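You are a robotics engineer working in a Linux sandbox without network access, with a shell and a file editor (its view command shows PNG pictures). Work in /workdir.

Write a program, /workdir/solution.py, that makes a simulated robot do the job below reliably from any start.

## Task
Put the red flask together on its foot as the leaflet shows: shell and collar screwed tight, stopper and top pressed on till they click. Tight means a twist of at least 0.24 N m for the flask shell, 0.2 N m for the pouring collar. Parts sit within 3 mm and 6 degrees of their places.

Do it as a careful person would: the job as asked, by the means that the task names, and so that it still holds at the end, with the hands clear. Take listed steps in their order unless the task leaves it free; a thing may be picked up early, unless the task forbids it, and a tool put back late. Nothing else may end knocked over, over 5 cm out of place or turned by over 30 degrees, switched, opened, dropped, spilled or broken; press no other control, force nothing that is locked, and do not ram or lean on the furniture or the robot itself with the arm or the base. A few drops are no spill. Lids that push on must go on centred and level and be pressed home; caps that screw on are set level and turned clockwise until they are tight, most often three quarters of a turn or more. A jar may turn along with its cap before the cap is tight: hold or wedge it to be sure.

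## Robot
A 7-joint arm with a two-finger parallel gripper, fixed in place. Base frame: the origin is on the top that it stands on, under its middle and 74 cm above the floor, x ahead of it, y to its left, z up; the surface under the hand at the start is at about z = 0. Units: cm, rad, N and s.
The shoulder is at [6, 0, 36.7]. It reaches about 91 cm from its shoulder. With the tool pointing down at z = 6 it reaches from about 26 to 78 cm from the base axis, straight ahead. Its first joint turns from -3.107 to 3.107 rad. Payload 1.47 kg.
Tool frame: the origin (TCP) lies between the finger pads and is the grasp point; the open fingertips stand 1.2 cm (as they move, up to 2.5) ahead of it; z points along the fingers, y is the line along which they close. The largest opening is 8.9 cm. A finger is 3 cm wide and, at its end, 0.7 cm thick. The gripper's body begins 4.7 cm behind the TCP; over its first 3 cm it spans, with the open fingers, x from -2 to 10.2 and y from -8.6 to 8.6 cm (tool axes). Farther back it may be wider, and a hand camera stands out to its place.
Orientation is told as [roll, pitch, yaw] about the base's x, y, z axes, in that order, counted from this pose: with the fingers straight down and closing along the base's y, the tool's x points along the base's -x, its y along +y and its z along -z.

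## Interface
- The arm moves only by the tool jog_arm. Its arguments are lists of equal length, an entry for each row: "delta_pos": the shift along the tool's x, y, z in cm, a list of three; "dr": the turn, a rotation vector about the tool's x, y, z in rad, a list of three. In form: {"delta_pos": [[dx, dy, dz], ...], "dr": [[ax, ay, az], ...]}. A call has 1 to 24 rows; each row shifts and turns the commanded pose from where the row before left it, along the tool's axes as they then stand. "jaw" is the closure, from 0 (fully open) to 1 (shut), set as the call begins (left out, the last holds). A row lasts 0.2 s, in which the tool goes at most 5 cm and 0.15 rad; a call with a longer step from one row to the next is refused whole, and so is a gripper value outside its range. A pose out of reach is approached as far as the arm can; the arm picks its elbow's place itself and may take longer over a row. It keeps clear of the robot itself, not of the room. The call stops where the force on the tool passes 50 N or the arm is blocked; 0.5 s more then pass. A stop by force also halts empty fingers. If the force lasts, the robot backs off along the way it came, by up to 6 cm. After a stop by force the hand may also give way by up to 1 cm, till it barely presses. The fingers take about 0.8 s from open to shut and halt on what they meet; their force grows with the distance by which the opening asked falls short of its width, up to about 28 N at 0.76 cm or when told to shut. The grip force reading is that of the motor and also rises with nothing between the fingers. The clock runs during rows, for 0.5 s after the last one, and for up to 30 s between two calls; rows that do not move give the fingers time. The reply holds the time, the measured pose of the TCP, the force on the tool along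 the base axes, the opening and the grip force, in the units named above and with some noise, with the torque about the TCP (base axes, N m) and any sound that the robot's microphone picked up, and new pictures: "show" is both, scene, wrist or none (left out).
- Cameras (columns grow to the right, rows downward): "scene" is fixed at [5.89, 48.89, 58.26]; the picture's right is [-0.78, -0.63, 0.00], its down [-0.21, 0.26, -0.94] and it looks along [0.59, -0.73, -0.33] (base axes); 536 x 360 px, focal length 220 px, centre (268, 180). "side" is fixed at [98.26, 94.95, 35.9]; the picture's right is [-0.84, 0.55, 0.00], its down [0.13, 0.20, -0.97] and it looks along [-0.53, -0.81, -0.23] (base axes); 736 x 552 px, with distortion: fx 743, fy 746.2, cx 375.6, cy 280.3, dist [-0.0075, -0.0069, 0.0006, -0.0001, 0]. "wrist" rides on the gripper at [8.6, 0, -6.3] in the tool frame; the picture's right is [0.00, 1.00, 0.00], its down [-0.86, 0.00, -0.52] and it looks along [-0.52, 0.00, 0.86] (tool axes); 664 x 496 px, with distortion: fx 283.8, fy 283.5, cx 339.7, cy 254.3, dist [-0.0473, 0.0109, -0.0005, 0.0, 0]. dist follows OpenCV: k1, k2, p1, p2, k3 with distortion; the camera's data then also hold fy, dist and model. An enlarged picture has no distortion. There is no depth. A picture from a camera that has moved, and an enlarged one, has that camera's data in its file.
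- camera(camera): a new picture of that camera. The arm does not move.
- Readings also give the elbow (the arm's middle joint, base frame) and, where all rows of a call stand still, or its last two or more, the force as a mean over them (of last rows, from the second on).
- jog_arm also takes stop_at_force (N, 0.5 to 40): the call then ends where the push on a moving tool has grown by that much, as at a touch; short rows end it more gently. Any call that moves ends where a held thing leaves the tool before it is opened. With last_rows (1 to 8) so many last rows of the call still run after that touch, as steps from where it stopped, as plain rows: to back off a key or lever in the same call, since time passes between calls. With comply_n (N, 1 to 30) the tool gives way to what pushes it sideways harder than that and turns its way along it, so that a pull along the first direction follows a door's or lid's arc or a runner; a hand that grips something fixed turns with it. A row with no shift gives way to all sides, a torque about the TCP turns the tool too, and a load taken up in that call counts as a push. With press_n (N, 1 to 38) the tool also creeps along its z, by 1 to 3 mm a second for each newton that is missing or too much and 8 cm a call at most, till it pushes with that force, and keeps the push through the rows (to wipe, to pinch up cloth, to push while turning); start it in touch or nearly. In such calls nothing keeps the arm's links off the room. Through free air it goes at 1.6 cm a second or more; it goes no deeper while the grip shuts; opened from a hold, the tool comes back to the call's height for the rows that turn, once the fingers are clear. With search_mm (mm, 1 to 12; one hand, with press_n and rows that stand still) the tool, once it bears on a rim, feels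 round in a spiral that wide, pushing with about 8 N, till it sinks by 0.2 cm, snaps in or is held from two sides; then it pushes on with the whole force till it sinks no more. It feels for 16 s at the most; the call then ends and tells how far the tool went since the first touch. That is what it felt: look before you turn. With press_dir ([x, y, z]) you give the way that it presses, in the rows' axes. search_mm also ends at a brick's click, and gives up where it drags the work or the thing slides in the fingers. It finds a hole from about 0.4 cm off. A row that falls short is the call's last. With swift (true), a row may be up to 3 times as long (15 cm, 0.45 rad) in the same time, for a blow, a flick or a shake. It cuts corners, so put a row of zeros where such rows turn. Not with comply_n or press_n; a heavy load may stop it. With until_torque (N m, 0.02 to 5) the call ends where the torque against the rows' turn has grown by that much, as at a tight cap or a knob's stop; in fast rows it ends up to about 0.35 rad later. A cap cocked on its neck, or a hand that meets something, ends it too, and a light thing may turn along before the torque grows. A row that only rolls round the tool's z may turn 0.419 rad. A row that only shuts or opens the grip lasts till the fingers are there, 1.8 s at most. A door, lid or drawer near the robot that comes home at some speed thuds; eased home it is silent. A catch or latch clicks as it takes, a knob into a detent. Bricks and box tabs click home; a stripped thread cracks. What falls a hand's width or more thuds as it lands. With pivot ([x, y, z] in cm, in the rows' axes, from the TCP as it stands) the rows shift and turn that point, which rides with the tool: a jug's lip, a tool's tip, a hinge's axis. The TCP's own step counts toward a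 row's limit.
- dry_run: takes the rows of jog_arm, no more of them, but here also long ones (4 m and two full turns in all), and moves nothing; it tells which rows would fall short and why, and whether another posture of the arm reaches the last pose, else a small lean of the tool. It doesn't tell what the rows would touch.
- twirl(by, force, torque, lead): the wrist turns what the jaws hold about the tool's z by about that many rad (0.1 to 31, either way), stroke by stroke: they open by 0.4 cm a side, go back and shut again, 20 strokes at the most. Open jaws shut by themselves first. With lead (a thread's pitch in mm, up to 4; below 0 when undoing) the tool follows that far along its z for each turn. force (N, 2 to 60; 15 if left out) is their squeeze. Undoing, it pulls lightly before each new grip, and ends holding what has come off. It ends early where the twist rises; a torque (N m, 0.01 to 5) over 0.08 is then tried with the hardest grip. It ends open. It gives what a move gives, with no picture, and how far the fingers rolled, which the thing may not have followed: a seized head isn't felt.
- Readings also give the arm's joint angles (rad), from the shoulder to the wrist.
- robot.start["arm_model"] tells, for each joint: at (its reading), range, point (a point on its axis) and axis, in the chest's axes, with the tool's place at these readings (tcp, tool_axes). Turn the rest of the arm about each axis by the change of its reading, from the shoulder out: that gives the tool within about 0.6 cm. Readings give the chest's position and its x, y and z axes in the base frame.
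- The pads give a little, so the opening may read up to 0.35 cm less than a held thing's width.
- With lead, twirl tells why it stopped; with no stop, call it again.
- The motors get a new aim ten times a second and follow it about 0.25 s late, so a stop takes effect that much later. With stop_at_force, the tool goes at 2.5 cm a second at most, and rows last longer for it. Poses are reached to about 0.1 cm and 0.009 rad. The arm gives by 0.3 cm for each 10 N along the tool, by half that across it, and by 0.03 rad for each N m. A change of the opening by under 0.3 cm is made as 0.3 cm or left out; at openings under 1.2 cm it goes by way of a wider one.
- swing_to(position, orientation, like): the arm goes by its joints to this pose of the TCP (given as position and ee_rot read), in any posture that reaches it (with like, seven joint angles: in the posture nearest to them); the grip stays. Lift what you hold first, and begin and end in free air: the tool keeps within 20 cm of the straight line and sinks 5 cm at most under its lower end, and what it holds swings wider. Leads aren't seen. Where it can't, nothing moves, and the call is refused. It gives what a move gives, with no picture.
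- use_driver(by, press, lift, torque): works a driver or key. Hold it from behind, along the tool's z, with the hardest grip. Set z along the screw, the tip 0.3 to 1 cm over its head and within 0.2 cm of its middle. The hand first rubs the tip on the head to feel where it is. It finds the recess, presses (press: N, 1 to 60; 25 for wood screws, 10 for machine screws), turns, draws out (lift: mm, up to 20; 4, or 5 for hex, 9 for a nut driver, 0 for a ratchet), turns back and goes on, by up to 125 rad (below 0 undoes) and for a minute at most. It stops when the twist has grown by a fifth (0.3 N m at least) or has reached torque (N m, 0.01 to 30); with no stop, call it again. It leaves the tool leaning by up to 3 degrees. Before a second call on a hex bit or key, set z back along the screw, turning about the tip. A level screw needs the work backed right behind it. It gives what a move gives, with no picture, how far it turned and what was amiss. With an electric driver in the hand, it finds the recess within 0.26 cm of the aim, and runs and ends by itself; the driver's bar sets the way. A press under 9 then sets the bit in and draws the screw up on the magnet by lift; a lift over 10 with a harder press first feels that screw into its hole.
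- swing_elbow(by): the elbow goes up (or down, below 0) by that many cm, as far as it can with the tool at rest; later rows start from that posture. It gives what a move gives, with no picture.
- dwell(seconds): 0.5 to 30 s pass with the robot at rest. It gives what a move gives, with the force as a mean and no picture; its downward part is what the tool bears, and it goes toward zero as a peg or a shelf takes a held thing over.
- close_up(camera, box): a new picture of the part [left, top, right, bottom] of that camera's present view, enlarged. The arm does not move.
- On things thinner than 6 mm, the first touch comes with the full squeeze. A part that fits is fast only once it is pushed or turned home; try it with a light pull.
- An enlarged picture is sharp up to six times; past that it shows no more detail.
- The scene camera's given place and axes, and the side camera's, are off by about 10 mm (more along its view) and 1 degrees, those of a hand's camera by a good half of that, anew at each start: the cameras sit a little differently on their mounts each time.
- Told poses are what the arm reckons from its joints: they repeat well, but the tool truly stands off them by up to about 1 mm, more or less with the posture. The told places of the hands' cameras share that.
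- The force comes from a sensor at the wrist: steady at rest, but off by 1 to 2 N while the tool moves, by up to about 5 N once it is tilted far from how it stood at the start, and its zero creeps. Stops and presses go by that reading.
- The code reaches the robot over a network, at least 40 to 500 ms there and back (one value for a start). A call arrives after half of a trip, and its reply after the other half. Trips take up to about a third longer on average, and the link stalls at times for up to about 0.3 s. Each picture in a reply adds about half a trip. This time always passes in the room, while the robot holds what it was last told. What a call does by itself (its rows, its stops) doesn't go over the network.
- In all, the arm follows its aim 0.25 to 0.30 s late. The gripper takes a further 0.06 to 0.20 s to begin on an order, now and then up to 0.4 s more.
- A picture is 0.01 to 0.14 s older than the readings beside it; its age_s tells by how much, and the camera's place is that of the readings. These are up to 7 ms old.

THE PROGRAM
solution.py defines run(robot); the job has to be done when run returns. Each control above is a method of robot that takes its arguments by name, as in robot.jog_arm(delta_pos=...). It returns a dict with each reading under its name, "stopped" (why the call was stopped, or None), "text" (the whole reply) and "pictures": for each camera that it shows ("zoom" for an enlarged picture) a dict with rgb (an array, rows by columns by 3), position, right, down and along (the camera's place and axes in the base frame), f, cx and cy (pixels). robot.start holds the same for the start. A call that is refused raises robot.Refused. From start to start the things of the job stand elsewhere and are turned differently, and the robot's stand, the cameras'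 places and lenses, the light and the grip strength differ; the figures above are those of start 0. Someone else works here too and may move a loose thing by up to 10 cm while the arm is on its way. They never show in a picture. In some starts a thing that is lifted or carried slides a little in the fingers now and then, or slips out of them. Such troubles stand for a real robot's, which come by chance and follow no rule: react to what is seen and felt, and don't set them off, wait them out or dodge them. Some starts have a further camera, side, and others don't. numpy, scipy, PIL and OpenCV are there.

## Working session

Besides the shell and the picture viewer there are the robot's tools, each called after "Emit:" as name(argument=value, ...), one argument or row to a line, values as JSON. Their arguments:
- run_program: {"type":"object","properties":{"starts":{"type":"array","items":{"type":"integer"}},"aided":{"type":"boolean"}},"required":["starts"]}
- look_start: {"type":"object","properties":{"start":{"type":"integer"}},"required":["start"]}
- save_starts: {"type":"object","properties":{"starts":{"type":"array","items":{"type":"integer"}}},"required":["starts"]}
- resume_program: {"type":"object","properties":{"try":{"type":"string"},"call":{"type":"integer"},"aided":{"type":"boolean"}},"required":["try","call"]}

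Start 0 reads:
clock: 0.0
position: [45.65, -7.76, 29.18]
ee_rot: [0.0, 0.0, 0.0]
ft_force: [0.0, 0.0, 0.0]
wrist_torque: [0.0, 0.0, 0.0]
width: 8.88
gripper_force: 0.2
joint angles: [-1.742, -0.948, 1.251, 2.262, 0.901, 1.395, 2.238]
elbow: [14.79, 21.61, 55.19]
chest position: [0.01, 0.01, 36.7]
chest axes: [[1.0, -0.0002, 0.0], [0.0002, 1.0, 0.0], [0.0, 0.0, 1.0]]
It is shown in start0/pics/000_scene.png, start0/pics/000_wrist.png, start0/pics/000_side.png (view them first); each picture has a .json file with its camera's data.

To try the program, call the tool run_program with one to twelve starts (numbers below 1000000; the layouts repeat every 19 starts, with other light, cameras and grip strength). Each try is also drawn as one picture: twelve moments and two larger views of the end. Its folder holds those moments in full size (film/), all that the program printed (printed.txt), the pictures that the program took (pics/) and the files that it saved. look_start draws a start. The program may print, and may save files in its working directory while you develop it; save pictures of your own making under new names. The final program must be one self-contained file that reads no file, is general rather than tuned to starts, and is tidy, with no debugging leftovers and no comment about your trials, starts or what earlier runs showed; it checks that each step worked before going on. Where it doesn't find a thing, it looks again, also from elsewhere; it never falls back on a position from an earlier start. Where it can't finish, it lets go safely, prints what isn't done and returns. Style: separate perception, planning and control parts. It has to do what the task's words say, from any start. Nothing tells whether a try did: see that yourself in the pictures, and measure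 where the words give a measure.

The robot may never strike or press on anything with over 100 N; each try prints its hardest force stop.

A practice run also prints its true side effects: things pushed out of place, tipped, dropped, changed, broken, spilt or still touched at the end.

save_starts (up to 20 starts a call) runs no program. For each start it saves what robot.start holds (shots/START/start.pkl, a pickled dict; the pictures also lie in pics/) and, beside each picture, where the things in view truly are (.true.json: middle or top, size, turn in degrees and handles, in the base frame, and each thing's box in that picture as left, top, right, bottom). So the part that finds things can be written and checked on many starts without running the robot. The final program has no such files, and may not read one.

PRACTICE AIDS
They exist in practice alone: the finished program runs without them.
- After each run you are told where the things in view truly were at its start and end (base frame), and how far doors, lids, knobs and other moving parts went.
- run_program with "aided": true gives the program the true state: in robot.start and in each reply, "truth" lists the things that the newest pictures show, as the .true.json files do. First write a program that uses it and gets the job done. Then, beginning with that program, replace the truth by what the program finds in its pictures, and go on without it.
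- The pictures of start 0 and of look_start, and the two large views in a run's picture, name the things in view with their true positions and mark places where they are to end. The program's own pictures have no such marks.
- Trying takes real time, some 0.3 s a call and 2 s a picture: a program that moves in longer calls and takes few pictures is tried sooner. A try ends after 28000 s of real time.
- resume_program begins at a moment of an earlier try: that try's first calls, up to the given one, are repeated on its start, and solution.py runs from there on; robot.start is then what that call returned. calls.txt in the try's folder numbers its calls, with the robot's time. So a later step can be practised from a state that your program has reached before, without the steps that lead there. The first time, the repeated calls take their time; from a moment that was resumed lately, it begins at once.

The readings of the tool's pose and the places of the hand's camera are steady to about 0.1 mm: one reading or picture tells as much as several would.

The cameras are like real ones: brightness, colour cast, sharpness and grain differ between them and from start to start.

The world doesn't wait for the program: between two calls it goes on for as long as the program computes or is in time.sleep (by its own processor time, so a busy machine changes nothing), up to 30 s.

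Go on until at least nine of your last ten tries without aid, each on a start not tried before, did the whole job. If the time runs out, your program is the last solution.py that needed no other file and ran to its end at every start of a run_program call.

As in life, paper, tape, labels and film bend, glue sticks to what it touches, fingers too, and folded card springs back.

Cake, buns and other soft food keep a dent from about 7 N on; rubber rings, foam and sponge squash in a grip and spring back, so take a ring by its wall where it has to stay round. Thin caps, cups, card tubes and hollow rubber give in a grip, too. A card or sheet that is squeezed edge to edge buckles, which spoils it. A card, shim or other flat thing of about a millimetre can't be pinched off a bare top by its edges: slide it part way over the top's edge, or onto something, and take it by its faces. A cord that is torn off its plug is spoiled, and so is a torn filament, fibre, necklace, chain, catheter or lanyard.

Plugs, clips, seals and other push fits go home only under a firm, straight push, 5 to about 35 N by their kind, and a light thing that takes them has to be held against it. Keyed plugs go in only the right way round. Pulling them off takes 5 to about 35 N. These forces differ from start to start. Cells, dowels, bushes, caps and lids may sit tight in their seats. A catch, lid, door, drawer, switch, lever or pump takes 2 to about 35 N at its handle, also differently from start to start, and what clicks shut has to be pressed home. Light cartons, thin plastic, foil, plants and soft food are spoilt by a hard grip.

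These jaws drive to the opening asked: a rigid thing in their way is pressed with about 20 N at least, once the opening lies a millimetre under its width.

```bash
cd /workdir && ls -laR . | head -50 && cat start0/pics/*.json
```

```text
.:
total 16
drwxr-xr-x  4 agent agent 4096 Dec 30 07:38 .
drwxr-xr-x 22 root  root  4096 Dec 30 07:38 ..
drwxr-xr-x  2 agent agent 4096 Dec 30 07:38 pics
drwxr-xr-x  3 agent agent 4096 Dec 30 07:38 start0

./pics:
total 8
drwxr-xr-x 2 agent agent 4096 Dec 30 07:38 .
drwxr-xr-x 4 agent agent 4096 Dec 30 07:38 ..

./start0:
total 12
drwxr-xr-x 3 agent agent 4096 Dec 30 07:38 .
drwxr-xr-x 4 agent agent 4096 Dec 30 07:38 ..
drwxr-xr-x 2 agent agent 4096 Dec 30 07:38 pics

./start0/pics:
total 1152
drwxr-xr-x 2 agent agent   4096 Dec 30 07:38 .
drwxr-xr-x 3 agent agent   4096 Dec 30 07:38 ..
-rw-r--r-- 1 agent agent    192 Jan  1  1970 000_scene.json
-rw-r--r-- 1 agent agent 234887 Jan  1  1970 000_scene.png
-rw-r--r-- 1 agent agent    274 Jan  1  1970 000_side.json
-rw-r--r-- 1 agent agent 453095 Jan  1  1970 000_side.png
-rw-r--r-- 1 agent agent    269 Jan  1  1970 000_wrist.json
-rw-r--r-- 1 agent agent 466874 Jan  1  1970 000_wrist.png
{"position": [5.89, 48.89, 58.26], "right": [-0.7771, -0.6294, 0.0], "down": [-0.208, 0.2569, -0.9438], "along": [0.594, -0.7334, -0.3305], "f": 220.5, "cx": 268.0, "cy": 180.0, "age_s": 0.07}{"position": [98.26, 94.95, 35.9], "right": [-0.8366, 0.5478, 0.0], "down": [0.1279, 0.1953, -0.9724], "along": [-0.5327, -0.8135, -0.2334], "f": 743.0, "cx": 375.6, "cy": 280.3, "fy": 746.2, "dist": [-0.0075, -0.0069, 0.0006, -0.0001, 0], "model": "radial", "age_s": 0.109}{"position": [37.02, -7.78, 35.48], "right": [-0.0003, 1.0, 0.0013], "down": [0.8554, -0.0005, 0.5181], "along": [0.5181, 0.0013, -0.8554], "f": 283.8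, "cx": 339.7, "cy": 254.3, "fy": 283.5, "dist": [-0.0473, 0.0109, -0.0005, 0.0, 0], "model": "radial", "age_s": 0.026}
```

View /workdir/start0/pics/000_scene.png

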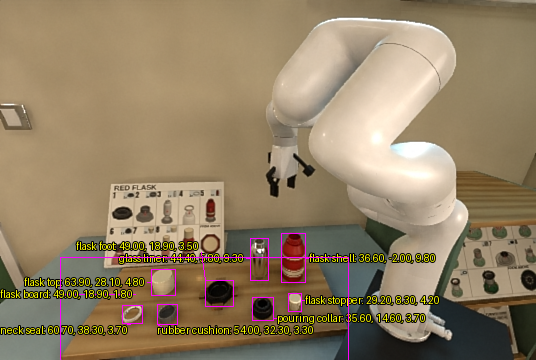

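View /workdir/start0/pics/000_wrist.png

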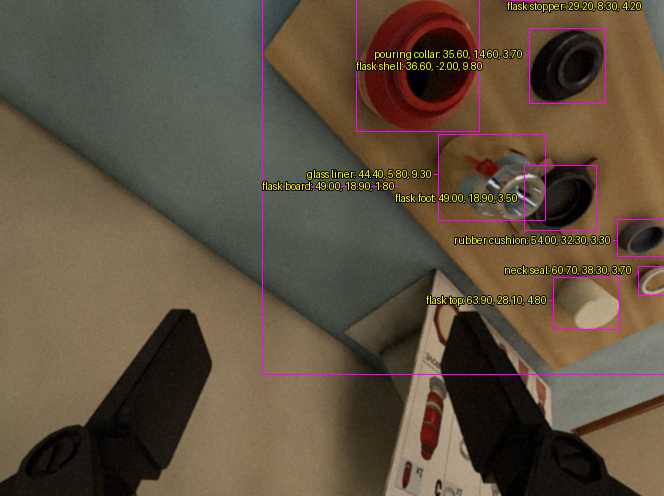

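View /workdir/start0/pics/000_side.png

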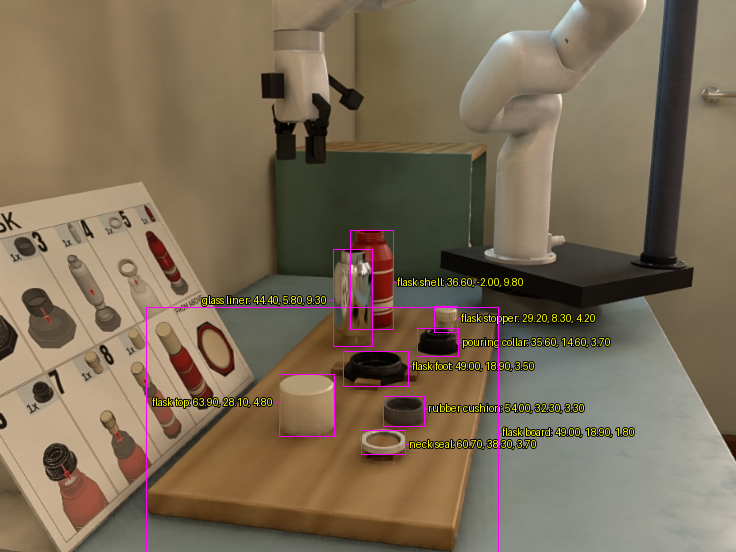

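Emit:
save_starts(
  starts=[0,1,2,3,4,5,6,7,8,9,10,11,12,13,14,15,16,17,18],
)

```text
shots/0: start.pkl, pics/000_scene.true.json, pics/000_wrist.true.json, pics/000_side.true.json
shots/1: start.pkl, pics/000_scene.true.json, pics/000_wrist.true.json, pics/000_side.true.json
shots/2: start.pkl, pics/000_scene.true.json, pics/000_wrist.true.json, pics/000_side.true.json
shots/3: start.pkl, pics/000_scene.true.json, pics/000_wrist.true.json, pics/000_side.true.json
shots/4: start.pkl, pics/000_scene.true.json, pics/000_wrist.true.json, pics/000_side.true.json
shots/5: start.pkl, pics/000_scene.true.json, pics/000_wrist.true.json, pics/000_side.true.json
shots/6: start.pkl, pics/000_scene.true.json, pics/000_wrist.true.json, pics/000_side.true.json
shots/7: start.pkl, pics/000_scene.true.json, pics/000_wrist.true.json, pics/000_side.true.json
shots/8: start.pkl, pics/000_scene.true.json, pics/000_wrist.true.json, pics/000_side.true.json
shots/9: start.pkl, pics/000_scene.true.json, pics/000_wrist.true.json, pics/000_side.true.json
shots/10: start.pkl, pics/000_scene.true.json, pics/000_wrist.true.json, pics/000_side.true.json
shots/11: start.pkl, pics/000_scene.true.json, pics/000_wrist.true.json, pics/000_side.true.json
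shots/12: start.pkl, pics/000_scene.true.json, pics/000_wrist.true.json, pics/000_side.true.json
shots/13: start.pkl, pics/000_scene.true.json, pics/000_wrist.true.json, pics/000_side.true.json
shots/14: start.pkl, pics/000_scene.true.json, pics/000_wrist.true.json, pics/000_side.true.json
shots/15: start.pkl, pics/000_scene.true.json, pics/000_wrist.true.json, pics/000_side.true.json
shots/16: start.pkl, pics/000_scene.true.json, pics/000_wrist.true.json, pics/000_side.true.json
shots/17: start.pkl, pics/000_scene.true.json, pics/000_wrist.true.json, pics/000_side.true.json
shots/18: start.pkl, pics/000_scene.true.json, pics/000_wrist.true.json, pics/000_side.true.json
```

```bash
cd /workdir && ls -R shots | head -40; nproc; free -g; python3 -c "import cv2,scipy,numpy;print(cv2.__version__,scipy.__version__,numpy.__version__)"; pip list 2>/dev/null
```

```text
shots:
0
1
10
11
12
13
14
15
16
17
18
2
3
4
5
6
7
8
9

shots/0:
pics
start.pkl

shots/0/pics:
000_scene.json
000_scene.png
000_scene.true.json
000_side.json
000_side.png
000_side.true.json
000_wrist.json
000_wrist.png
000_wrist.true.json

shots/1:
pics
start.pkl

2
               total        used        free      shared  buff/cache   available
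Mem:               3           0           3           0           0           3
Swap:              0           0           0
4.12.0 1.16.1 2.3.5
```

```bash
cd /workdir; cat shots/0/pics/000_scene.true.json; echo; python3 -c "
import pickle
d=pickle.load(open('shots/0/start.pkl','rb'))
for k,v in d.items():
    if k=='pictures':
        for c,p in v.items(): print(c,{a:(b.shape if hasattr(b,'shape') and a=='rgb' else b) for a,b in p.items()})
    else: print(k,v)
"
```

```text
{"time_s": 0.0, "things": [{"name": "rubber cushion", "centre": [54.0, 32.3, 3.3], "size": [4.6, 4.6, 1.8], "yaw": -135.0, "tilt": 0, "foot_top_z": [2.4, 4.2], "box": [157, 304, 177, 324]}, {"name": "glass liner", "centre": [44.4, 5.8, 9.3], "size": [5.6, 5.6, 13.7], "yaw": -135.0, "tilt": 0, "foot_top_z": [2.4, 16.1], "box": [250, 238, 268, 280]}, {"name": "neck seal", "centre": [60.7, 38.3, 3.7], "size": [4.5, 4.5, 0.6], "yaw": -135.0, "tilt": 0, "foot_top_z": [3.4, 4.0], "box": [122, 305, 142, 323]}, {"name": "flask shell", "centre": [36.6, -2.0, 9.8], "size": [7.4, 7.4, 14.8], "yaw": -135.0, "tilt": 0, "foot_top_z": [2.4, 17.2], "box": [281, 233, 305, 282]}, {"name": "pouring collar", "centre": [35.6, 14.6, 3.7], "size": [6.0, 6.0, 2.6], "yaw": -135.0, "tilt": 0, "foot_top_z": [2.4, 5.0], "box": [252, 297, 273, 320]}, {"name": "flask stopper", "centre": [29.2, 8.3, 4.2], "size": [3.4, 3.4, 3.6], "yaw": -135.0, "tilt": 0, "foot_top_z": [2.4, 6.0], "box": [288, 293, 301, 311]}, {"name": "flask top", "centre": [63.9, 28.1, 4.8], "size": [5.9, 5.9, 4.8], "yaw": -135.0, "tilt": 0, "foot_top_z": [2.4, 7.2], "box": [151, 269, 175, 295]}, {"name": "flask foot", "centre": [49.0, 18.9, 3.5], "size": [7.9, 7.9, 2.2], "yaw": -135.0, "tilt": 0, "foot_top_z": [2.4, 4.6], "box": [205, 280, 233, 306]}, {"name":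 "flask board", "centre": [49.0, 18.9, 1.8], "size": [68.0, 28.0, 3.7], "yaw": -135.0, "tilt": 0, "foot_top_z": [0.0, 3.7], "box": [60, 257, 348, 360]}]}
stopped None
text clock: 0.0
position: [45.65, -7.76, 29.18]
ee_rot: [0.0, 0.0, 0.0]
ft_force: [0.0, 0.0, 0.0]
wrist_torque: [0.0, 0.0, 0.0]
width: 8.88
gripper_force: 0.2
joint angles: [-1.742, -0.948, 1.251, 2.262, 0.901, 1.395, 2.238]
elbow: [14.79, 21.61, 55.19]
chest position: [0.01, 0.01, 36.7]
chest axes: [[1.0, -0.0002, 0.0], [0.0002, 1.0, 0.0], [0.0, 0.0, 1.0]]
clock 0.0
position [45.65, -7.76, 29.18]
ee_rot [0.0, 0.0, 0.0]
ft_force [0.0, 0.0, 0.0]
wrist_torque [0.0, 0.0, 0.0]
width 8.88
gripper_force 0.2
joint angles [-1.742, -0.948, 1.251, 2.262, 0.901, 1.395, 2.238]
elbow [14.79, 21.61, 55.19]
chest position [0.01, 0.01, 36.7]
chest axes [[1.0, -0.0002, 0.0], [0.0002, 1.0, 0.0], [0.0, 0.0, 1.0]]
scene {'position': array([ 5.89, 48.89, 58.26]), 'right': array([-0.7771, -0.6294,  0.    ]), 'down': array([-0.208 ,  0.2569, -0.9438]), 'along': array([ 0.594 , -0.7334, -0.3305]), 'f': 220.5, 'cx': 268.0, 'cy': 180.0, 'age_s': 0.07, 'rgb': (360, 536, 3)}
wrist {'position': array([37.02, -7.78, 35.48]), 'right': array([-3.0e-04,  1.0e+00,  1.3e-03]), 'down': array([ 8.554e-01, -5.000e-04,  5.181e-01]), 'along': array([ 0.5181,  0.0013, -0.8554]), 'f': 283.8, 'cx': 339.7, 'cy': 254.3, 'fy': 283.5, 'dist': array([-0.0473,  0.0109, -0.0005,  0.    ,  0.    ]), 'model': 'radial', 'age_s': 0.026, 'rgb': (496, 664, 3)}
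side {'position': array([98.26, 94.95, 35.9 ]), 'right': array([-0.8366,  0.5478,  0.    ]), 'down': array([ 0.1279,  0.1953, -0.9724]), 'along': array([-0.5327, -0.8135, -0.2334]), 'f': 743.0, 'cx': 375.6, 'cy': 280.3, 'fy': 746.2, 'dist': array([-0.0075, -0.0069,  0.0006, -0.0001,  0.    ]), 'model': 'radial', 'age_s': 0.109, 'rgb': (552, 736, 3)}
arm_model {'at': [-1.74219, -0.94702, 1.25158, 2.26212, 0.89989, 1.39434, 2.23751], 'range': [[-3.05433, 3.05433], [-2.02458, 2.05949], [-3.05433, 3.05433], [-0.05236, 3.15905], [-3.05433, 3.05433], [-1.65806, 3.10669], [-3.05433, 3.05433]], 'point': [[6.0, 0.0, 0.0], [6.0, 0.0, 0.0], [10.05, 23.44, 17.12], [14.8, 21.64, 18.45], [40.94, -1.78, 17.17], [40.94, -1.78, 17.17], [45.64, -7.75, 7.47]], 'axis': [[0.0, 0.0, 1.0], [0.9854, -0.1705, 0.0], [0.1384, 0.7998, 0.584], [0.4038, 0.4929, -0.7707], [0.6085, -0.7738, -0.176], [0.7861, 0.6181, 0.0005], [0.0001, 0.0007, -1.0]], 'slides': [False, False, False, False, False, False, False], 'tcp': [45.64, -7.74, -7.51], 'tool_axes': [[-1.0, 0.0004, -0.0001], [0.0004, 1.0, 0.0007], [0.0001, 0.0007, -1.0]]}
```

```bash
cd /workdir && python3 -c "
import json,glob,pickle
for s in range(19):
    T={}
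    for c in ('scene','wrist','side'):
        try:
            for t in json.load(open(f'shots/{s}/pics/000_{c}.true.json'))['things']: T[t['name']]=t
        except Exception as e: pass
    d=pickle.load(open(f'shots/{s}/start.pkl','rb'))
    print('START',s,d['position'],d['ee_rot'],list(d['pictures']),d['joint angles'])
    for n,t in sorted(T.items()): print('   ',n,t['centre'],t['size'],t['yaw'],t['foot_top_z'])
"
```

```text
START 0 [45.65, -7.76, 29.18] [0.0, 0.0, 0.0] ['scene', 'wrist', 'side'] [-1.742, -0.948, 1.251, 2.262, 0.901, 1.395, 2.238]
    flask board [49.0, 18.9, 1.8] [68.0, 28.0, 3.7] -135.0 [0.0, 3.7]
    flask foot [49.0, 18.9, 3.5] [7.9, 7.9, 2.2] -135.0 [2.4, 4.6]
    flask shell [36.6, -2.0, 9.8] [7.4, 7.4, 14.8] -135.0 [2.4, 17.2]
    flask stopper [29.2, 8.3, 4.2] [3.4, 3.4, 3.6] -135.0 [2.4, 6.0]
    flask top [63.9, 28.1, 4.8] [5.9, 5.9, 4.8] -135.0 [2.4, 7.2]
    glass liner [44.4, 5.8, 9.3] [5.6, 5.6, 13.7] -135.0 [2.4, 16.1]
    neck seal [60.7, 38.3, 3.7] [4.5, 4.5, 0.6] -135.0 [3.4, 4.0]
    pouring collar [35.6, 14.6, 3.7] [6.0, 6.0, 2.6] -135.0 [2.4, 5.0]
    rubber cushion [54.0, 32.3, 3.3] [4.6, 4.6, 1.8] -135.0 [2.4, 4.2]
START 1 [46.17, 3.08, 26.87] [0.0, 0.0, -0.002] ['scene', 'wrist', 'side'] [1.466, -0.583, -1.276, 2.34, -0.637, 1.086, -2.564]
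    flask board [49.0, 18.9, 1.8] [68.0, 28.0, 3.7] -135.0 [0.0, 3.7]
    flask foot [49.0, 18.9, 3.5] [7.9, 7.9, 2.2] -135.0 [2.4, 4.6]
    flask shell [36.6, -2.0, 9.8] [7.4, 7.4, 14.8] -135.0 [2.4, 17.2]
    flask stopper [29.2, 8.3, 4.2] [3.4, 3.4, 3.6] -135.0 [2.4, 6.0]
    flask top [63.9, 28.1, 4.8] [5.9, 5.9, 4.8] -135.0 [2.4, 7.2]
    glass liner [44.4, 5.8, 9.3] [5.6, 5.6, 13.7] -135.0 [2.4, 16.1]
    neck seal [60.7, 38.3, 3.7] [4.5, 4.5, 0.6] -135.0 [3.4, 4.0]
    pouring collar [35.6, 14.6, 3.7] [6.0, 6.0, 2.6] -135.0 [2.4, 5.0]
    rubber cushion [54.0, 32.3, 3.3] [4.6, 4.6, 1.8] -135.0 [2.4, 4.2]
START 2 [44.31, 13.35, 29.09] [0.0, -0.002, 0.001] ['scene', 'wrist', 'side'] [1.632, -0.499, -1.182, 2.307, -0.522, 1.098, -2.389]
    flask board [49.0, 18.9, 1.8] [68.0, 28.0, 3.7] -135.0 [0.0, 3.7]
    flask foot [49.0, 18.9, 3.5] [7.9, 7.9, 2.2] -135.0 [2.4, 4.6]
    flask shell [36.6, -2.0, 9.8] [7.4, 7.4, 14.8] -135.0 [2.4, 17.2]
    flask stopper [29.2, 8.3, 4.2] [3.4, 3.4, 3.6] -135.0 [2.4, 6.0]
    flask top [63.9, 28.1, 4.8] [5.9, 5.9, 4.8] -135.0 [2.4, 7.2]
    glass liner [44.4, 5.8, 9.3] [5.6, 5.6, 13.7] -135.0 [2.4, 16.1]
    neck seal [60.7, 38.3, 3.7] [4.5, 4.5, 0.6] -135.0 [3.4, 4.0]
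    pouring collar [35.6, 14.6, 3.7] [6.0, 6.0, 2.6] -135.0 [2.4, 5.0]
    rubber cushion [54.0, 32.3, 3.3] [4.6, 4.6, 1.8] -135.0 [2.4, 4.2]
START 3 [36.47, 34.75, 26.82] [0.0, 0.0, 0.0] ['scene', 'wrist', 'side'] [0.749, 0.044, 0.103, 2.168, -0.005, 0.932, -2.286]
    flask board [56.1, 11.8, 1.8] [68.0, 28.0, 3.7] -135.0 [0.0, 3.7]
    flask foot [56.1, 11.8, 3.5] [7.9, 7.9, 2.2] -135.0 [2.4, 4.6]
    flask shell [43.7, -9.1, 9.8] [7.4, 7.4, 14.8] -135.0 [2.4, 17.2]
    flask stopper [36.3, 1.2, 4.2] [3.4, 3.4, 3.6] -135.0 [2.4, 6.0]
    flask top [70.9, 21.0, 4.8] [5.9, 5.9, 4.8] -135.0 [2.4, 7.2]
    glass liner [51.5, -1.3, 9.3] [5.6, 5.6, 13.7] -135.0 [2.4, 16.1]
    neck seal [67.7, 31.2, 3.7] [4.5, 4.5, 0.6] -135.0 [3.4, 4.0]
    pouring collar [42.6, 7.6, 3.7] [6.0, 6.0, 2.6] -135.0 [2.4, 5.0]
    rubber cushion [61.0, 25.2, 3.3] [4.6, 4.6, 1.8] -135.0 [2.4, 4.2]
START 4 [45.87, -6.21, 30.71] [0.0, 0.0, 0.0] ['scene', 'wrist', 'side'] [-1.688, -0.922, 1.218, 2.239, 0.86, 1.412, 2.295]
    flask board [52.5, 8.3, 1.8] [68.0, 28.0, 3.7] -135.0 [0.0, 3.7]
    flask foot [52.5, 8.3, 3.5] [7.9, 7.9, 2.2] -135.0 [2.4, 4.6]
    flask shell [40.2, -12.6, 9.8] [7.4, 7.4, 14.8] -135.0 [2.4, 17.2]
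    flask stopper [32.7, -2.3, 4.2] [3.4, 3.4, 3.6] -135.0 [2.4, 6.0]
    flask top [67.4, 17.5, 4.8] [5.9, 5.9, 4.8] -135.0 [2.4, 7.2]
    glass liner [47.9, -4.8, 9.3] [5.6, 5.6, 13.7] -135.0 [2.4, 16.1]
    neck seal [64.2, 27.7, 3.7] [4.5, 4.5, 0.6] -135.0 [3.4, 4.0]
    pouring collar [39.1, 4.0, 3.7] [6.0, 6.0, 2.6] -135.0 [2.4, 5.0]
    rubber cushion [57.5, 21.7, 3.3] [4.6, 4.6, 1.8] -135.0 [2.4, 4.2]
START 5 [19.45, 37.82, 32.3] [-0.002, 0.002, 0.002] ['scene', 'wrist', 'side'] [1.103, -0.22, 0.119, 2.285, 0.03, 1.077, -1.939]
    flask shell [36.6, -9.1, 9.8] [7.4, 7.4, 14.8] -135.0 [2.4, 17.2]
    flask stopper [29.2, 1.2, 4.2] [3.4, 3.4, 3.6] -135.0 [2.4, 6.0]
    flask top [63.9, 21.0, 4.8] [5.9, 5.9, 4.8] -135.0 [2.4, 7.2]
    glass liner [44.4, -1.3, 9.3] [5.6, 5.6, 13.7] -135.0 [2.4, 16.1]
    neck seal [60.7, 31.3, 3.7] [4.5, 4.5, 0.6] -135.0 [3.4, 4.0]
    pouring collar [35.6, 7.6, 3.7] [6.0, 6.0, 2.6] -135.0 [2.4, 5.0]
    rubber cushion [54.0, 25.2, 3.3] [4.6, 4.6, 1.8] -135.0 [2.4, 4.2]
START 6 [45.86, 6.1, 35.61] [0.0, 0.0, -0.002] ['scene', 'wrist', 'side'] [1.59, -0.764, -1.119, 2.159, -0.681, 1.422, -2.41]
    flask board [45.5, 8.3, 1.8] [68.0, 28.0, 3.7] -135.0 [0.0, 3.7]
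    flask foot [45.5, 8.3, 3.5] [7.9, 7.9, 2.2] -135.0 [2.4, 4.6]
    flask shell [33.1, -12.6, 9.8] [7.4, 7.4, 14.8] -135.0 [2.4, 17.2]
    flask stopper [25.7, -2.3, 4.2] [3.4, 3.4, 3.6] -135.0 [2.4, 6.0]
    flask top [60.3, 17.5, 4.8] [5.9, 5.9, 4.8] -135.0 [2.4, 7.2]
    glass liner [40.9, -4.8, 9.3] [5.6, 5.6, 13.7] -135.0 [2.4, 16.1]
    neck seal [57.1, 27.7, 3.7] [4.5, 4.5, 0.6] -135.0 [3.4, 4.0]
    pouring collar [32.0, 4.0, 3.7] [6.0, 6.0, 2.6] -135.0 [2.4, 5.0]
    rubber cushion [50.4, 21.7, 3.3] [4.6, 4.6, 1.8] -135.0 [2.4, 4.2]
START 7 [46.12, -3.51, 27.99] [0.0, 0.0, 0.0] ['scene', 'wrist', 'side'] [1.337, -0.677, -1.264, 2.314, -0.705, 1.173, -2.67]
    flask board [56.1, 11.8, 1.8] [68.0, 28.0, 3.7] -135.0 [0.0, 3.7]
    flask foot [56.1, 11.8, 3.5] [7.9, 7.9, 2.2] -135.0 [2.4, 4.6]
    flask shell [43.7, -9.1, 9.8] [7.4, 7.4, 14.8] -135.0 [2.4, 17.2]
    flask stopper [36.3, 1.2, 4.2] [3.4, 3.4, 3.6] -135.0 [2.4, 6.0]
    flask top [70.9, 21.0, 4.8] [5.9, 5.9, 4.8] -135.0 [2.4, 7.2]
    glass liner [51.5, -1.3, 9.3] [5.6, 5.6, 13.7] -135.0 [2.4, 16.1]
    neck seal [67.7, 31.2, 3.7] [4.5, 4.5, 0.6] -135.0 [3.4, 4.0]
    pouring collar [42.6, 7.6, 3.7] [6.0, 6.0, 2.6] -135.0 [2.4, 5.0]
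    rubber cushion [61.0, 25.2, 3.3] [4.6, 4.6, 1.8] -135.0 [2.4, 4.2]
START 8 [46.62, 21.17, 30.07] [0.0, 0.0, 0.0] ['scene', 'wrist', 'side'] [0.365, -0.01, 0.117, 2.129, 0.002, 1.021, -2.662]
    flask board [49.0, 18.9, 1.8] [68.0, 28.0, 3.7] -135.0 [0.0, 3.7]
    flask foot [49.0, 18.9, 3.5] [7.9, 7.9, 2.2] -135.0 [2.4, 4.6]
    flask leaflet [80.0, 12.4, 13.3] [42.0, 19.3, 26.5] -136.0 [0.0, 26.5]
    flask shell [36.6, -2.0, 9.8] [7.4, 7.4, 14.8] -135.0 [2.4, 17.2]
    flask stopper [29.2, 8.3, 4.2] [3.4, 3.4, 3.6] -135.0 [2.4, 6.0]
    flask top [63.9, 28.1, 4.8] [5.9, 5.9, 4.8] -135.0 [2.4, 7.2]
    glass liner [44.4, 5.8, 9.3] [5.6, 5.6, 13.7] -135.0 [2.4, 16.1]
    neck seal [60.7, 38.3, 3.7] [4.5, 4.5, 0.6] -135.0 [3.4, 4.0]
    pouring collar [35.6, 14.6, 3.7] [6.0, 6.0, 2.6] -135.0 [2.4, 5.0]
    rubber cushion [54.0, 32.3, 3.3] [4.6, 4.6, 1.8] -135.0 [2.4, 4.2]
START 9 [45.99, -5.44, 26.34] [0.0, 0.0, 0.0] ['scene', 'wrist', 'side'] [-1.684, -0.922, 1.321, 2.309, 0.927, 1.307, 2.295]
    flask board [49.0, 4.7, 1.8] [68.0, 28.0, 3.7] -135.0 [0.0, 3.7]
    flask foot [49.0, 4.7, 3.5] [7.9, 7.9, 2.2] -135.0 [2.4, 4.6]
    flask shell [36.6, -16.1, 9.8] [7.4, 7.4, 14.8] -135.0 [2.4, 17.2]
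    flask stopper [29.2, -5.9, 4.2] [3.4, 3.4, 3.6] -135.0 [2.4, 6.0]
    flask top [63.9, 13.9, 4.8] [5.9, 5.9, 4.8] -135.0 [2.4, 7.2]
    glass liner [44.4, -8.4, 9.3] [5.6, 5.6, 13.7] -135.0 [2.4, 16.1]
    neck seal [60.7, 24.2, 3.7] [4.5, 4.5, 0.6] -135.0 [3.4, 4.0]
    pouring collar [35.6, 0.5, 3.7] [6.0, 6.0, 2.6] -135.0 [2.4, 5.0]
    rubber cushion [54.0, 18.2, 3.3] [4.6, 4.6, 1.8] -135.0 [2.4, 4.2]
START 10 [45.57, 27.82, 34.11] [0.0, 0.0, 0.0] ['scene', 'wrist', 'side'] [0.487, 0.038, 0.127, 1.955, -0.005, 1.148, -2.525]
    flask board [52.5, 15.3, 1.8] [68.0, 28.0, 3.7] -135.0 [0.0, 3.7]
    flask foot [52.5, 15.3, 3.5] [7.9, 7.9, 2.2] -135.0 [2.4, 4.6]
    flask shell [40.2, -5.5, 9.8] [7.4, 7.4, 14.8] -135.0 [2.4, 17.2]
    flask stopper [32.7, 4.7, 4.2] [3.4, 3.4, 3.6] -135.0 [2.4, 6.0]
    flask top [67.4, 24.5, 4.8] [5.9, 5.9, 4.8] -135.0 [2.4, 7.2]
    glass liner [47.9, 2.3, 9.3] [5.6, 5.6, 13.7] -135.0 [2.4, 16.1]
    neck seal [64.2, 34.8, 3.7] [4.5, 4.5, 0.6] -135.0 [3.4, 4.0]
    pouring collar [39.1, 11.1, 3.7] [6.0, 6.0, 2.6] -135.0 [2.4, 5.0]
    rubber cushion [57.5, 28.8, 3.3] [4.6, 4.6, 1.8] -135.0 [2.4, 4.2]
START 11 [45.86, -6.41, 27.72] [0.0, 0.0, 0.0] ['scene', 'wrist', 'side'] [-1.707, -0.935, 1.286, 2.286, 0.913, 1.349, 2.271]
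    flask board [49.0, 11.8, 1.8] [68.0, 28.0, 3.7] -135.0 [0.0, 3.7]
    flask foot [49.0, 11.8, 3.5] [7.9, 7.9, 2.2] -135.0 [2.4, 4.6]
    flask leaflet [78.7, 4.2, 13.3] [42.0, 19.3, 26.5] -133.0 [0.0, 26.5]
    flask shell [36.6, -9.1, 9.8] [7.4, 7.4, 14.8] -135.0 [2.4, 17.2]
    flask stopper [29.2, 1.2, 4.2] [3.4, 3.4, 3.6] -135.0 [2.4, 6.0]
    flask top [63.9, 21.0, 4.8] [5.9, 5.9, 4.8] -135.0 [2.4, 7.2]
    glass liner [44.4, -1.3, 9.3] [5.6, 5.6, 13.7] -135.0 [2.4, 16.1]
    neck seal [60.7, 31.2, 3.7] [4.5, 4.5, 0.6] -135.0 [3.4, 4.0]
    pouring collar [35.6, 7.6, 3.7] [6.0, 6.0, 2.6] -135.0 [2.4, 5.0]
    rubber cushion [54.0, 25.2, 3.3] [4.6, 4.6, 1.8] -135.0 [2.4, 4.2]
START 12 [45.77, -6.87, 28.33] [0.0, 0.0, 0.0] ['scene', 'wrist', 'side'] [-1.717, -0.939, 1.271, 2.278, 0.906, 1.368, 2.26]
    flask board [45.5, 8.3, 1.8] [68.0, 28.0, 3.7] -135.0 [0.0, 3.7]
    flask foot [45.5, 8.3, 3.5] [7.9, 7.9, 2.2] -135.0 [2.4, 4.6]
    flask shell [33.1, -12.6, 9.8] [7.4, 7.4, 14.8] -135.0 [2.4, 17.2]
    flask stopper [25.7, -2.3, 4.2] [3.4, 3.4, 3.6] -135.0 [2.4, 6.0]
    flask top [60.3, 17.5, 4.8] [5.9, 5.9, 4.8] -135.0 [2.4, 7.2]
    glass liner [40.9, -4.8, 9.3] [5.6, 5.6, 13.7] -135.0 [2.4, 16.1]
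    neck seal [57.1, 27.7, 3.7] [4.5, 4.5, 0.6] -135.0 [3.4, 4.0]
    pouring collar [32.0, 4.0, 3.7] [6.0, 6.0, 2.6] -135.0 [2.4, 5.0]
    rubber cushion [50.4, 21.7, 3.3] [4.6, 4.6, 1.8] -135.0 [2.4, 4.2]
START 13 [40.8, 34.45, 36.04] [0.0, 0.0, 0.0] ['scene', 'wrist', 'side'] [0.684, 0.047, 0.099, 1.888, -0.005, 1.206, -2.358]
    flask shell [36.6, -16.1, 9.8] [7.4, 7.4, 14.8] -135.0 [2.4, 17.2]
    flask stopper [29.2, -5.9, 4.2] [3.4, 3.4, 3.6] -135.0 [2.4, 6.0]
    flask top [63.9, 13.9, 4.8] [5.9, 5.9, 4.8] -135.0 [2.4, 7.2]
    glass liner [44.4, -8.4, 9.3] [5.6, 5.6, 13.7] -135.0 [2.4, 16.1]
    neck seal [60.7, 24.2, 3.7] [4.5, 4.5, 0.6] -135.0 [3.4, 4.0]
    pouring collar [35.6, 0.5, 3.7] [6.0, 6.0, 2.6] -135.0 [2.4, 5.0]
    rubber cushion [54.0, 18.2, 3.3] [4.6, 4.6, 1.8] -135.0 [2.4, 4.2]
START 14 [46.04, -4.98, 28.03] [0.0, 0.0, 0.0] ['scene', 'wrist', 'side'] [-1.655, -0.902, 1.279, 2.286, 0.885, 1.332, 2.323]
    flask board [49.0, 11.8, 1.8] [68.0, 28.0, 3.7] -135.0 [0.0, 3.7]
    flask foot [49.0, 11.8, 3.5] [7.9, 7.9, 2.2] -135.0 [2.4, 4.6]
    flask shell [36.6, -9.1, 9.8] [7.4, 7.4, 14.8] -135.0 [2.4, 17.2]
    flask stopper [29.2, 1.2, 4.2] [3.4, 3.4, 3.6] -135.0 [2.4, 6.0]
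    flask top [63.9, 21.0, 4.8] [5.9, 5.9, 4.8] -135.0 [2.4, 7.2]
    glass liner [44.4, -1.3, 9.3] [5.6, 5.6, 13.7] -135.0 [2.4, 16.1]
    neck seal [60.7, 31.2, 3.7] [4.5, 4.5, 0.6] -135.0 [3.4, 4.0]
    pouring collar [35.6, 7.6, 3.7] [6.0, 6.0, 2.6] -135.0 [2.4, 5.0]
    rubber cushion [54.0, 25.2, 3.3] [4.6, 4.6, 1.8] -135.0 [2.4, 4.2]
START 15 [27.72, 41.28, 26.67] [0.0, 0.0, 0.0] ['scene', 'wrist', 'side'] [0.97, 0.059, 0.117, 2.154, -0.009, 0.929, -2.049]
    flask shell [36.6, -16.1, 9.8] [7.4, 7.4, 14.8] -135.0 [2.4, 17.2]
    flask stopper [29.2, -5.9, 4.2] [3.4, 3.4, 3.6] -135.0 [2.4, 6.0]
    flask top [63.9, 13.9, 4.8] [5.9, 5.9, 4.8] -135.0 [2.4, 7.2]
    glass liner [44.4, -8.4, 9.3] [5.6, 5.6, 13.7] -135.0 [2.4, 16.1]
    neck seal [60.7, 24.2, 3.7] [4.5, 4.5, 0.6] -135.0 [3.4, 4.0]
    pouring collar [35.6, 0.5, 3.7] [6.0, 6.0, 2.6] -135.0 [2.4, 5.0]
    rubber cushion [54.0, 18.2, 3.3] [4.6, 4.6, 1.8] -135.0 [2.4, 4.2]
START 16 [36.59, 9.23, 26.19] [0.002, 0.0, -0.002] ['scene', 'wrist', 'side'] [1.173, -0.644, -0.84, 2.628, -0.539, 1.045, -2.405]
    flask board [49.0, 11.8, 1.8] [68.0, 28.0, 3.7] -135.0 [0.0, 3.7]
    flask foot [49.0, 11.8, 3.5] [7.9, 7.9, 2.2] -135.0 [2.4, 4.6]
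    flask shell [36.6, -9.1, 9.8] [7.4, 7.4, 14.8] -135.0 [2.4, 17.2]
    flask stopper [29.2, 1.2, 4.2] [3.4, 3.4, 3.6] -135.0 [2.4, 6.0]
    flask top [63.9, 21.0, 4.8] [5.9, 5.9, 4.8] -135.0 [2.4, 7.2]
    glass liner [44.4, -1.3, 9.3] [5.6, 5.6, 13.7] -135.0 [2.4, 16.1]
    neck seal [60.7, 31.2, 3.7] [4.5, 4.5, 0.6] -135.0 [3.4, 4.0]
    pouring collar [35.6, 7.6, 3.7] [6.0, 6.0, 2.6] -135.0 [2.4, 5.0]
    rubber cushion [54.0, 25.2, 3.3] [4.6, 4.6, 1.8] -135.0 [2.4, 4.2]
START 17 [45.47, -8.63, 26.76] [0.0, 0.0, 0.0] ['scene', 'wrist', 'side'] [-1.777, -0.96, 1.309, 2.297, 0.946, 1.347, 2.197]
    flask board [49.0, 11.8, 1.8] [68.0, 28.0, 3.7] -135.0 [0.0, 3.7]
    flask foot [49.0, 11.8, 3.5] [7.9, 7.9, 2.2] -135.0 [2.4, 4.6]
    flask shell [36.6, -9.1, 9.8] [7.4, 7.4, 14.8] -135.0 [2.4, 17.2]
    flask stopper [29.2, 1.2, 4.2] [3.4, 3.4, 3.6] -135.0 [2.4, 6.0]
    flask top [63.9, 21.0, 4.8] [5.9, 5.9, 4.8] -135.0 [2.4, 7.2]
    glass liner [44.4, -1.3, 9.3] [5.6, 5.6, 13.7] -135.0 [2.4, 16.1]
    neck seal [60.7, 31.2, 3.7] [4.5, 4.5, 0.6] -135.0 [3.4, 4.0]
    pouring collar [35.6, 7.6, 3.7] [6.0, 6.0, 2.6] -135.0 [2.4, 5.0]
    rubber cushion [54.0, 25.2, 3.3] [4.6, 4.6, 1.8] -135.0 [2.4, 4.2]
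START 18 [49.63, -19.76, 29.34] [0.0, 0.0, 0.0] ['scene', 'wrist', 'side'] [-0.368, 0.065, -0.058, 2.066, 0.005, 1.011, 2.712]
    flask board [49.0, 11.8, 1.8] [68.0, 28.0, 3.7] -135.0 [0.0, 3.7]
    flask foot [49.0, 11.8, 3.5] [7.9, 7.9, 2.2] -135.0 [2.4, 4.6]
    flask shell [36.6, -9.1, 9.8] [7.4, 7.4, 14.8] -135.0 [2.4, 17.2]
    flask stopper [29.2, 1.2, 4.2] [3.4, 3.4, 3.6] -135.0 [2.4, 6.0]
    flask top [63.9, 21.0, 4.8] [5.9, 5.9, 4.8] -135.0 [2.4, 7.2]
    glass liner [44.4, -1.3, 9.3] [5.6, 5.6, 13.7] -135.0 [2.4, 16.1]
    neck seal [60.7, 31.3, 3.7] [4.5, 4.5, 0.6] -135.0 [3.4, 4.0]
    pouring collar [35.6, 7.6, 3.7] [6.0, 6.0, 2.6] -135.0 [2.4, 5.0]
    rubber cushion [54.0, 25.2, 3.3] [4.6, 4.6, 1.8] -135.0 [2.4, 4.2]
```

```bash
cd /workdir && python3 -c "
import cv2,numpy as np
ims=[cv2.resize(cv2.imread(f'shots/{s}/pics/000_scene.png'),(536,360)) for s in range(19)]
for s in range(19): print(s,[cv2.imread(f'shots/{s}/pics/000_{c}.png').shape for c in ('scene','wrist','side')])
ims.append(ims[0]*0)
cv2.imwrite('pics/scenes_a.png',np.vstack([np.hstack(ims[i*3:i*3+3]) for i in range(3)]))
cv2.imwrite('pics/scenes_b.png',np.vstack([np.hstack(ims[9+i*3:9+i*3+3]) for i in range(3)]))
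"
```

```text
0 [(360, 536, 3), (496, 664, 3), (552, 736, 3)]
1 [(360, 536, 3), (496, 664, 3), (552, 736, 3)]
2 [(360, 536, 3), (496, 664, 3), (552, 736, 3)]
3 [(360, 536, 3), (496, 664, 3), (552, 736, 3)]
4 [(360, 536, 3), (496, 664, 3), (552, 736, 3)]
5 [(360, 536, 3), (496, 664, 3), (552, 736, 3)]
6 [(360, 536, 3), (496, 664, 3), (552, 736, 3)]
7 [(360, 536, 3), (496, 664, 3), (552, 736, 3)]
8 [(360, 536, 3), (496, 664, 3), (552, 736, 3)]
9 [(360, 536, 3), (496, 664, 3), (552, 736, 3)]
10 [(360, 536, 3), (496, 664, 3), (552, 736, 3)]
11 [(360, 536, 3), (496, 664, 3), (552, 736, 3)]
12 [(360, 536, 3), (496, 664, 3), (552, 736, 3)]
13 [(360, 536, 3), (496, 664, 3), (552, 736, 3)]
14 [(360, 536, 3), (496, 664, 3), (552, 736, 3)]
15 [(360, 536, 3), (496, 664, 3), (552, 736, 3)]
16 [(360, 536, 3), (496, 664, 3), (552, 736, 3)]
17 [(360, 536, 3), (496, 664, 3), (552, 736, 3)]
18 [(360, 536, 3), (496, 664, 3), (552, 736, 3)]
```

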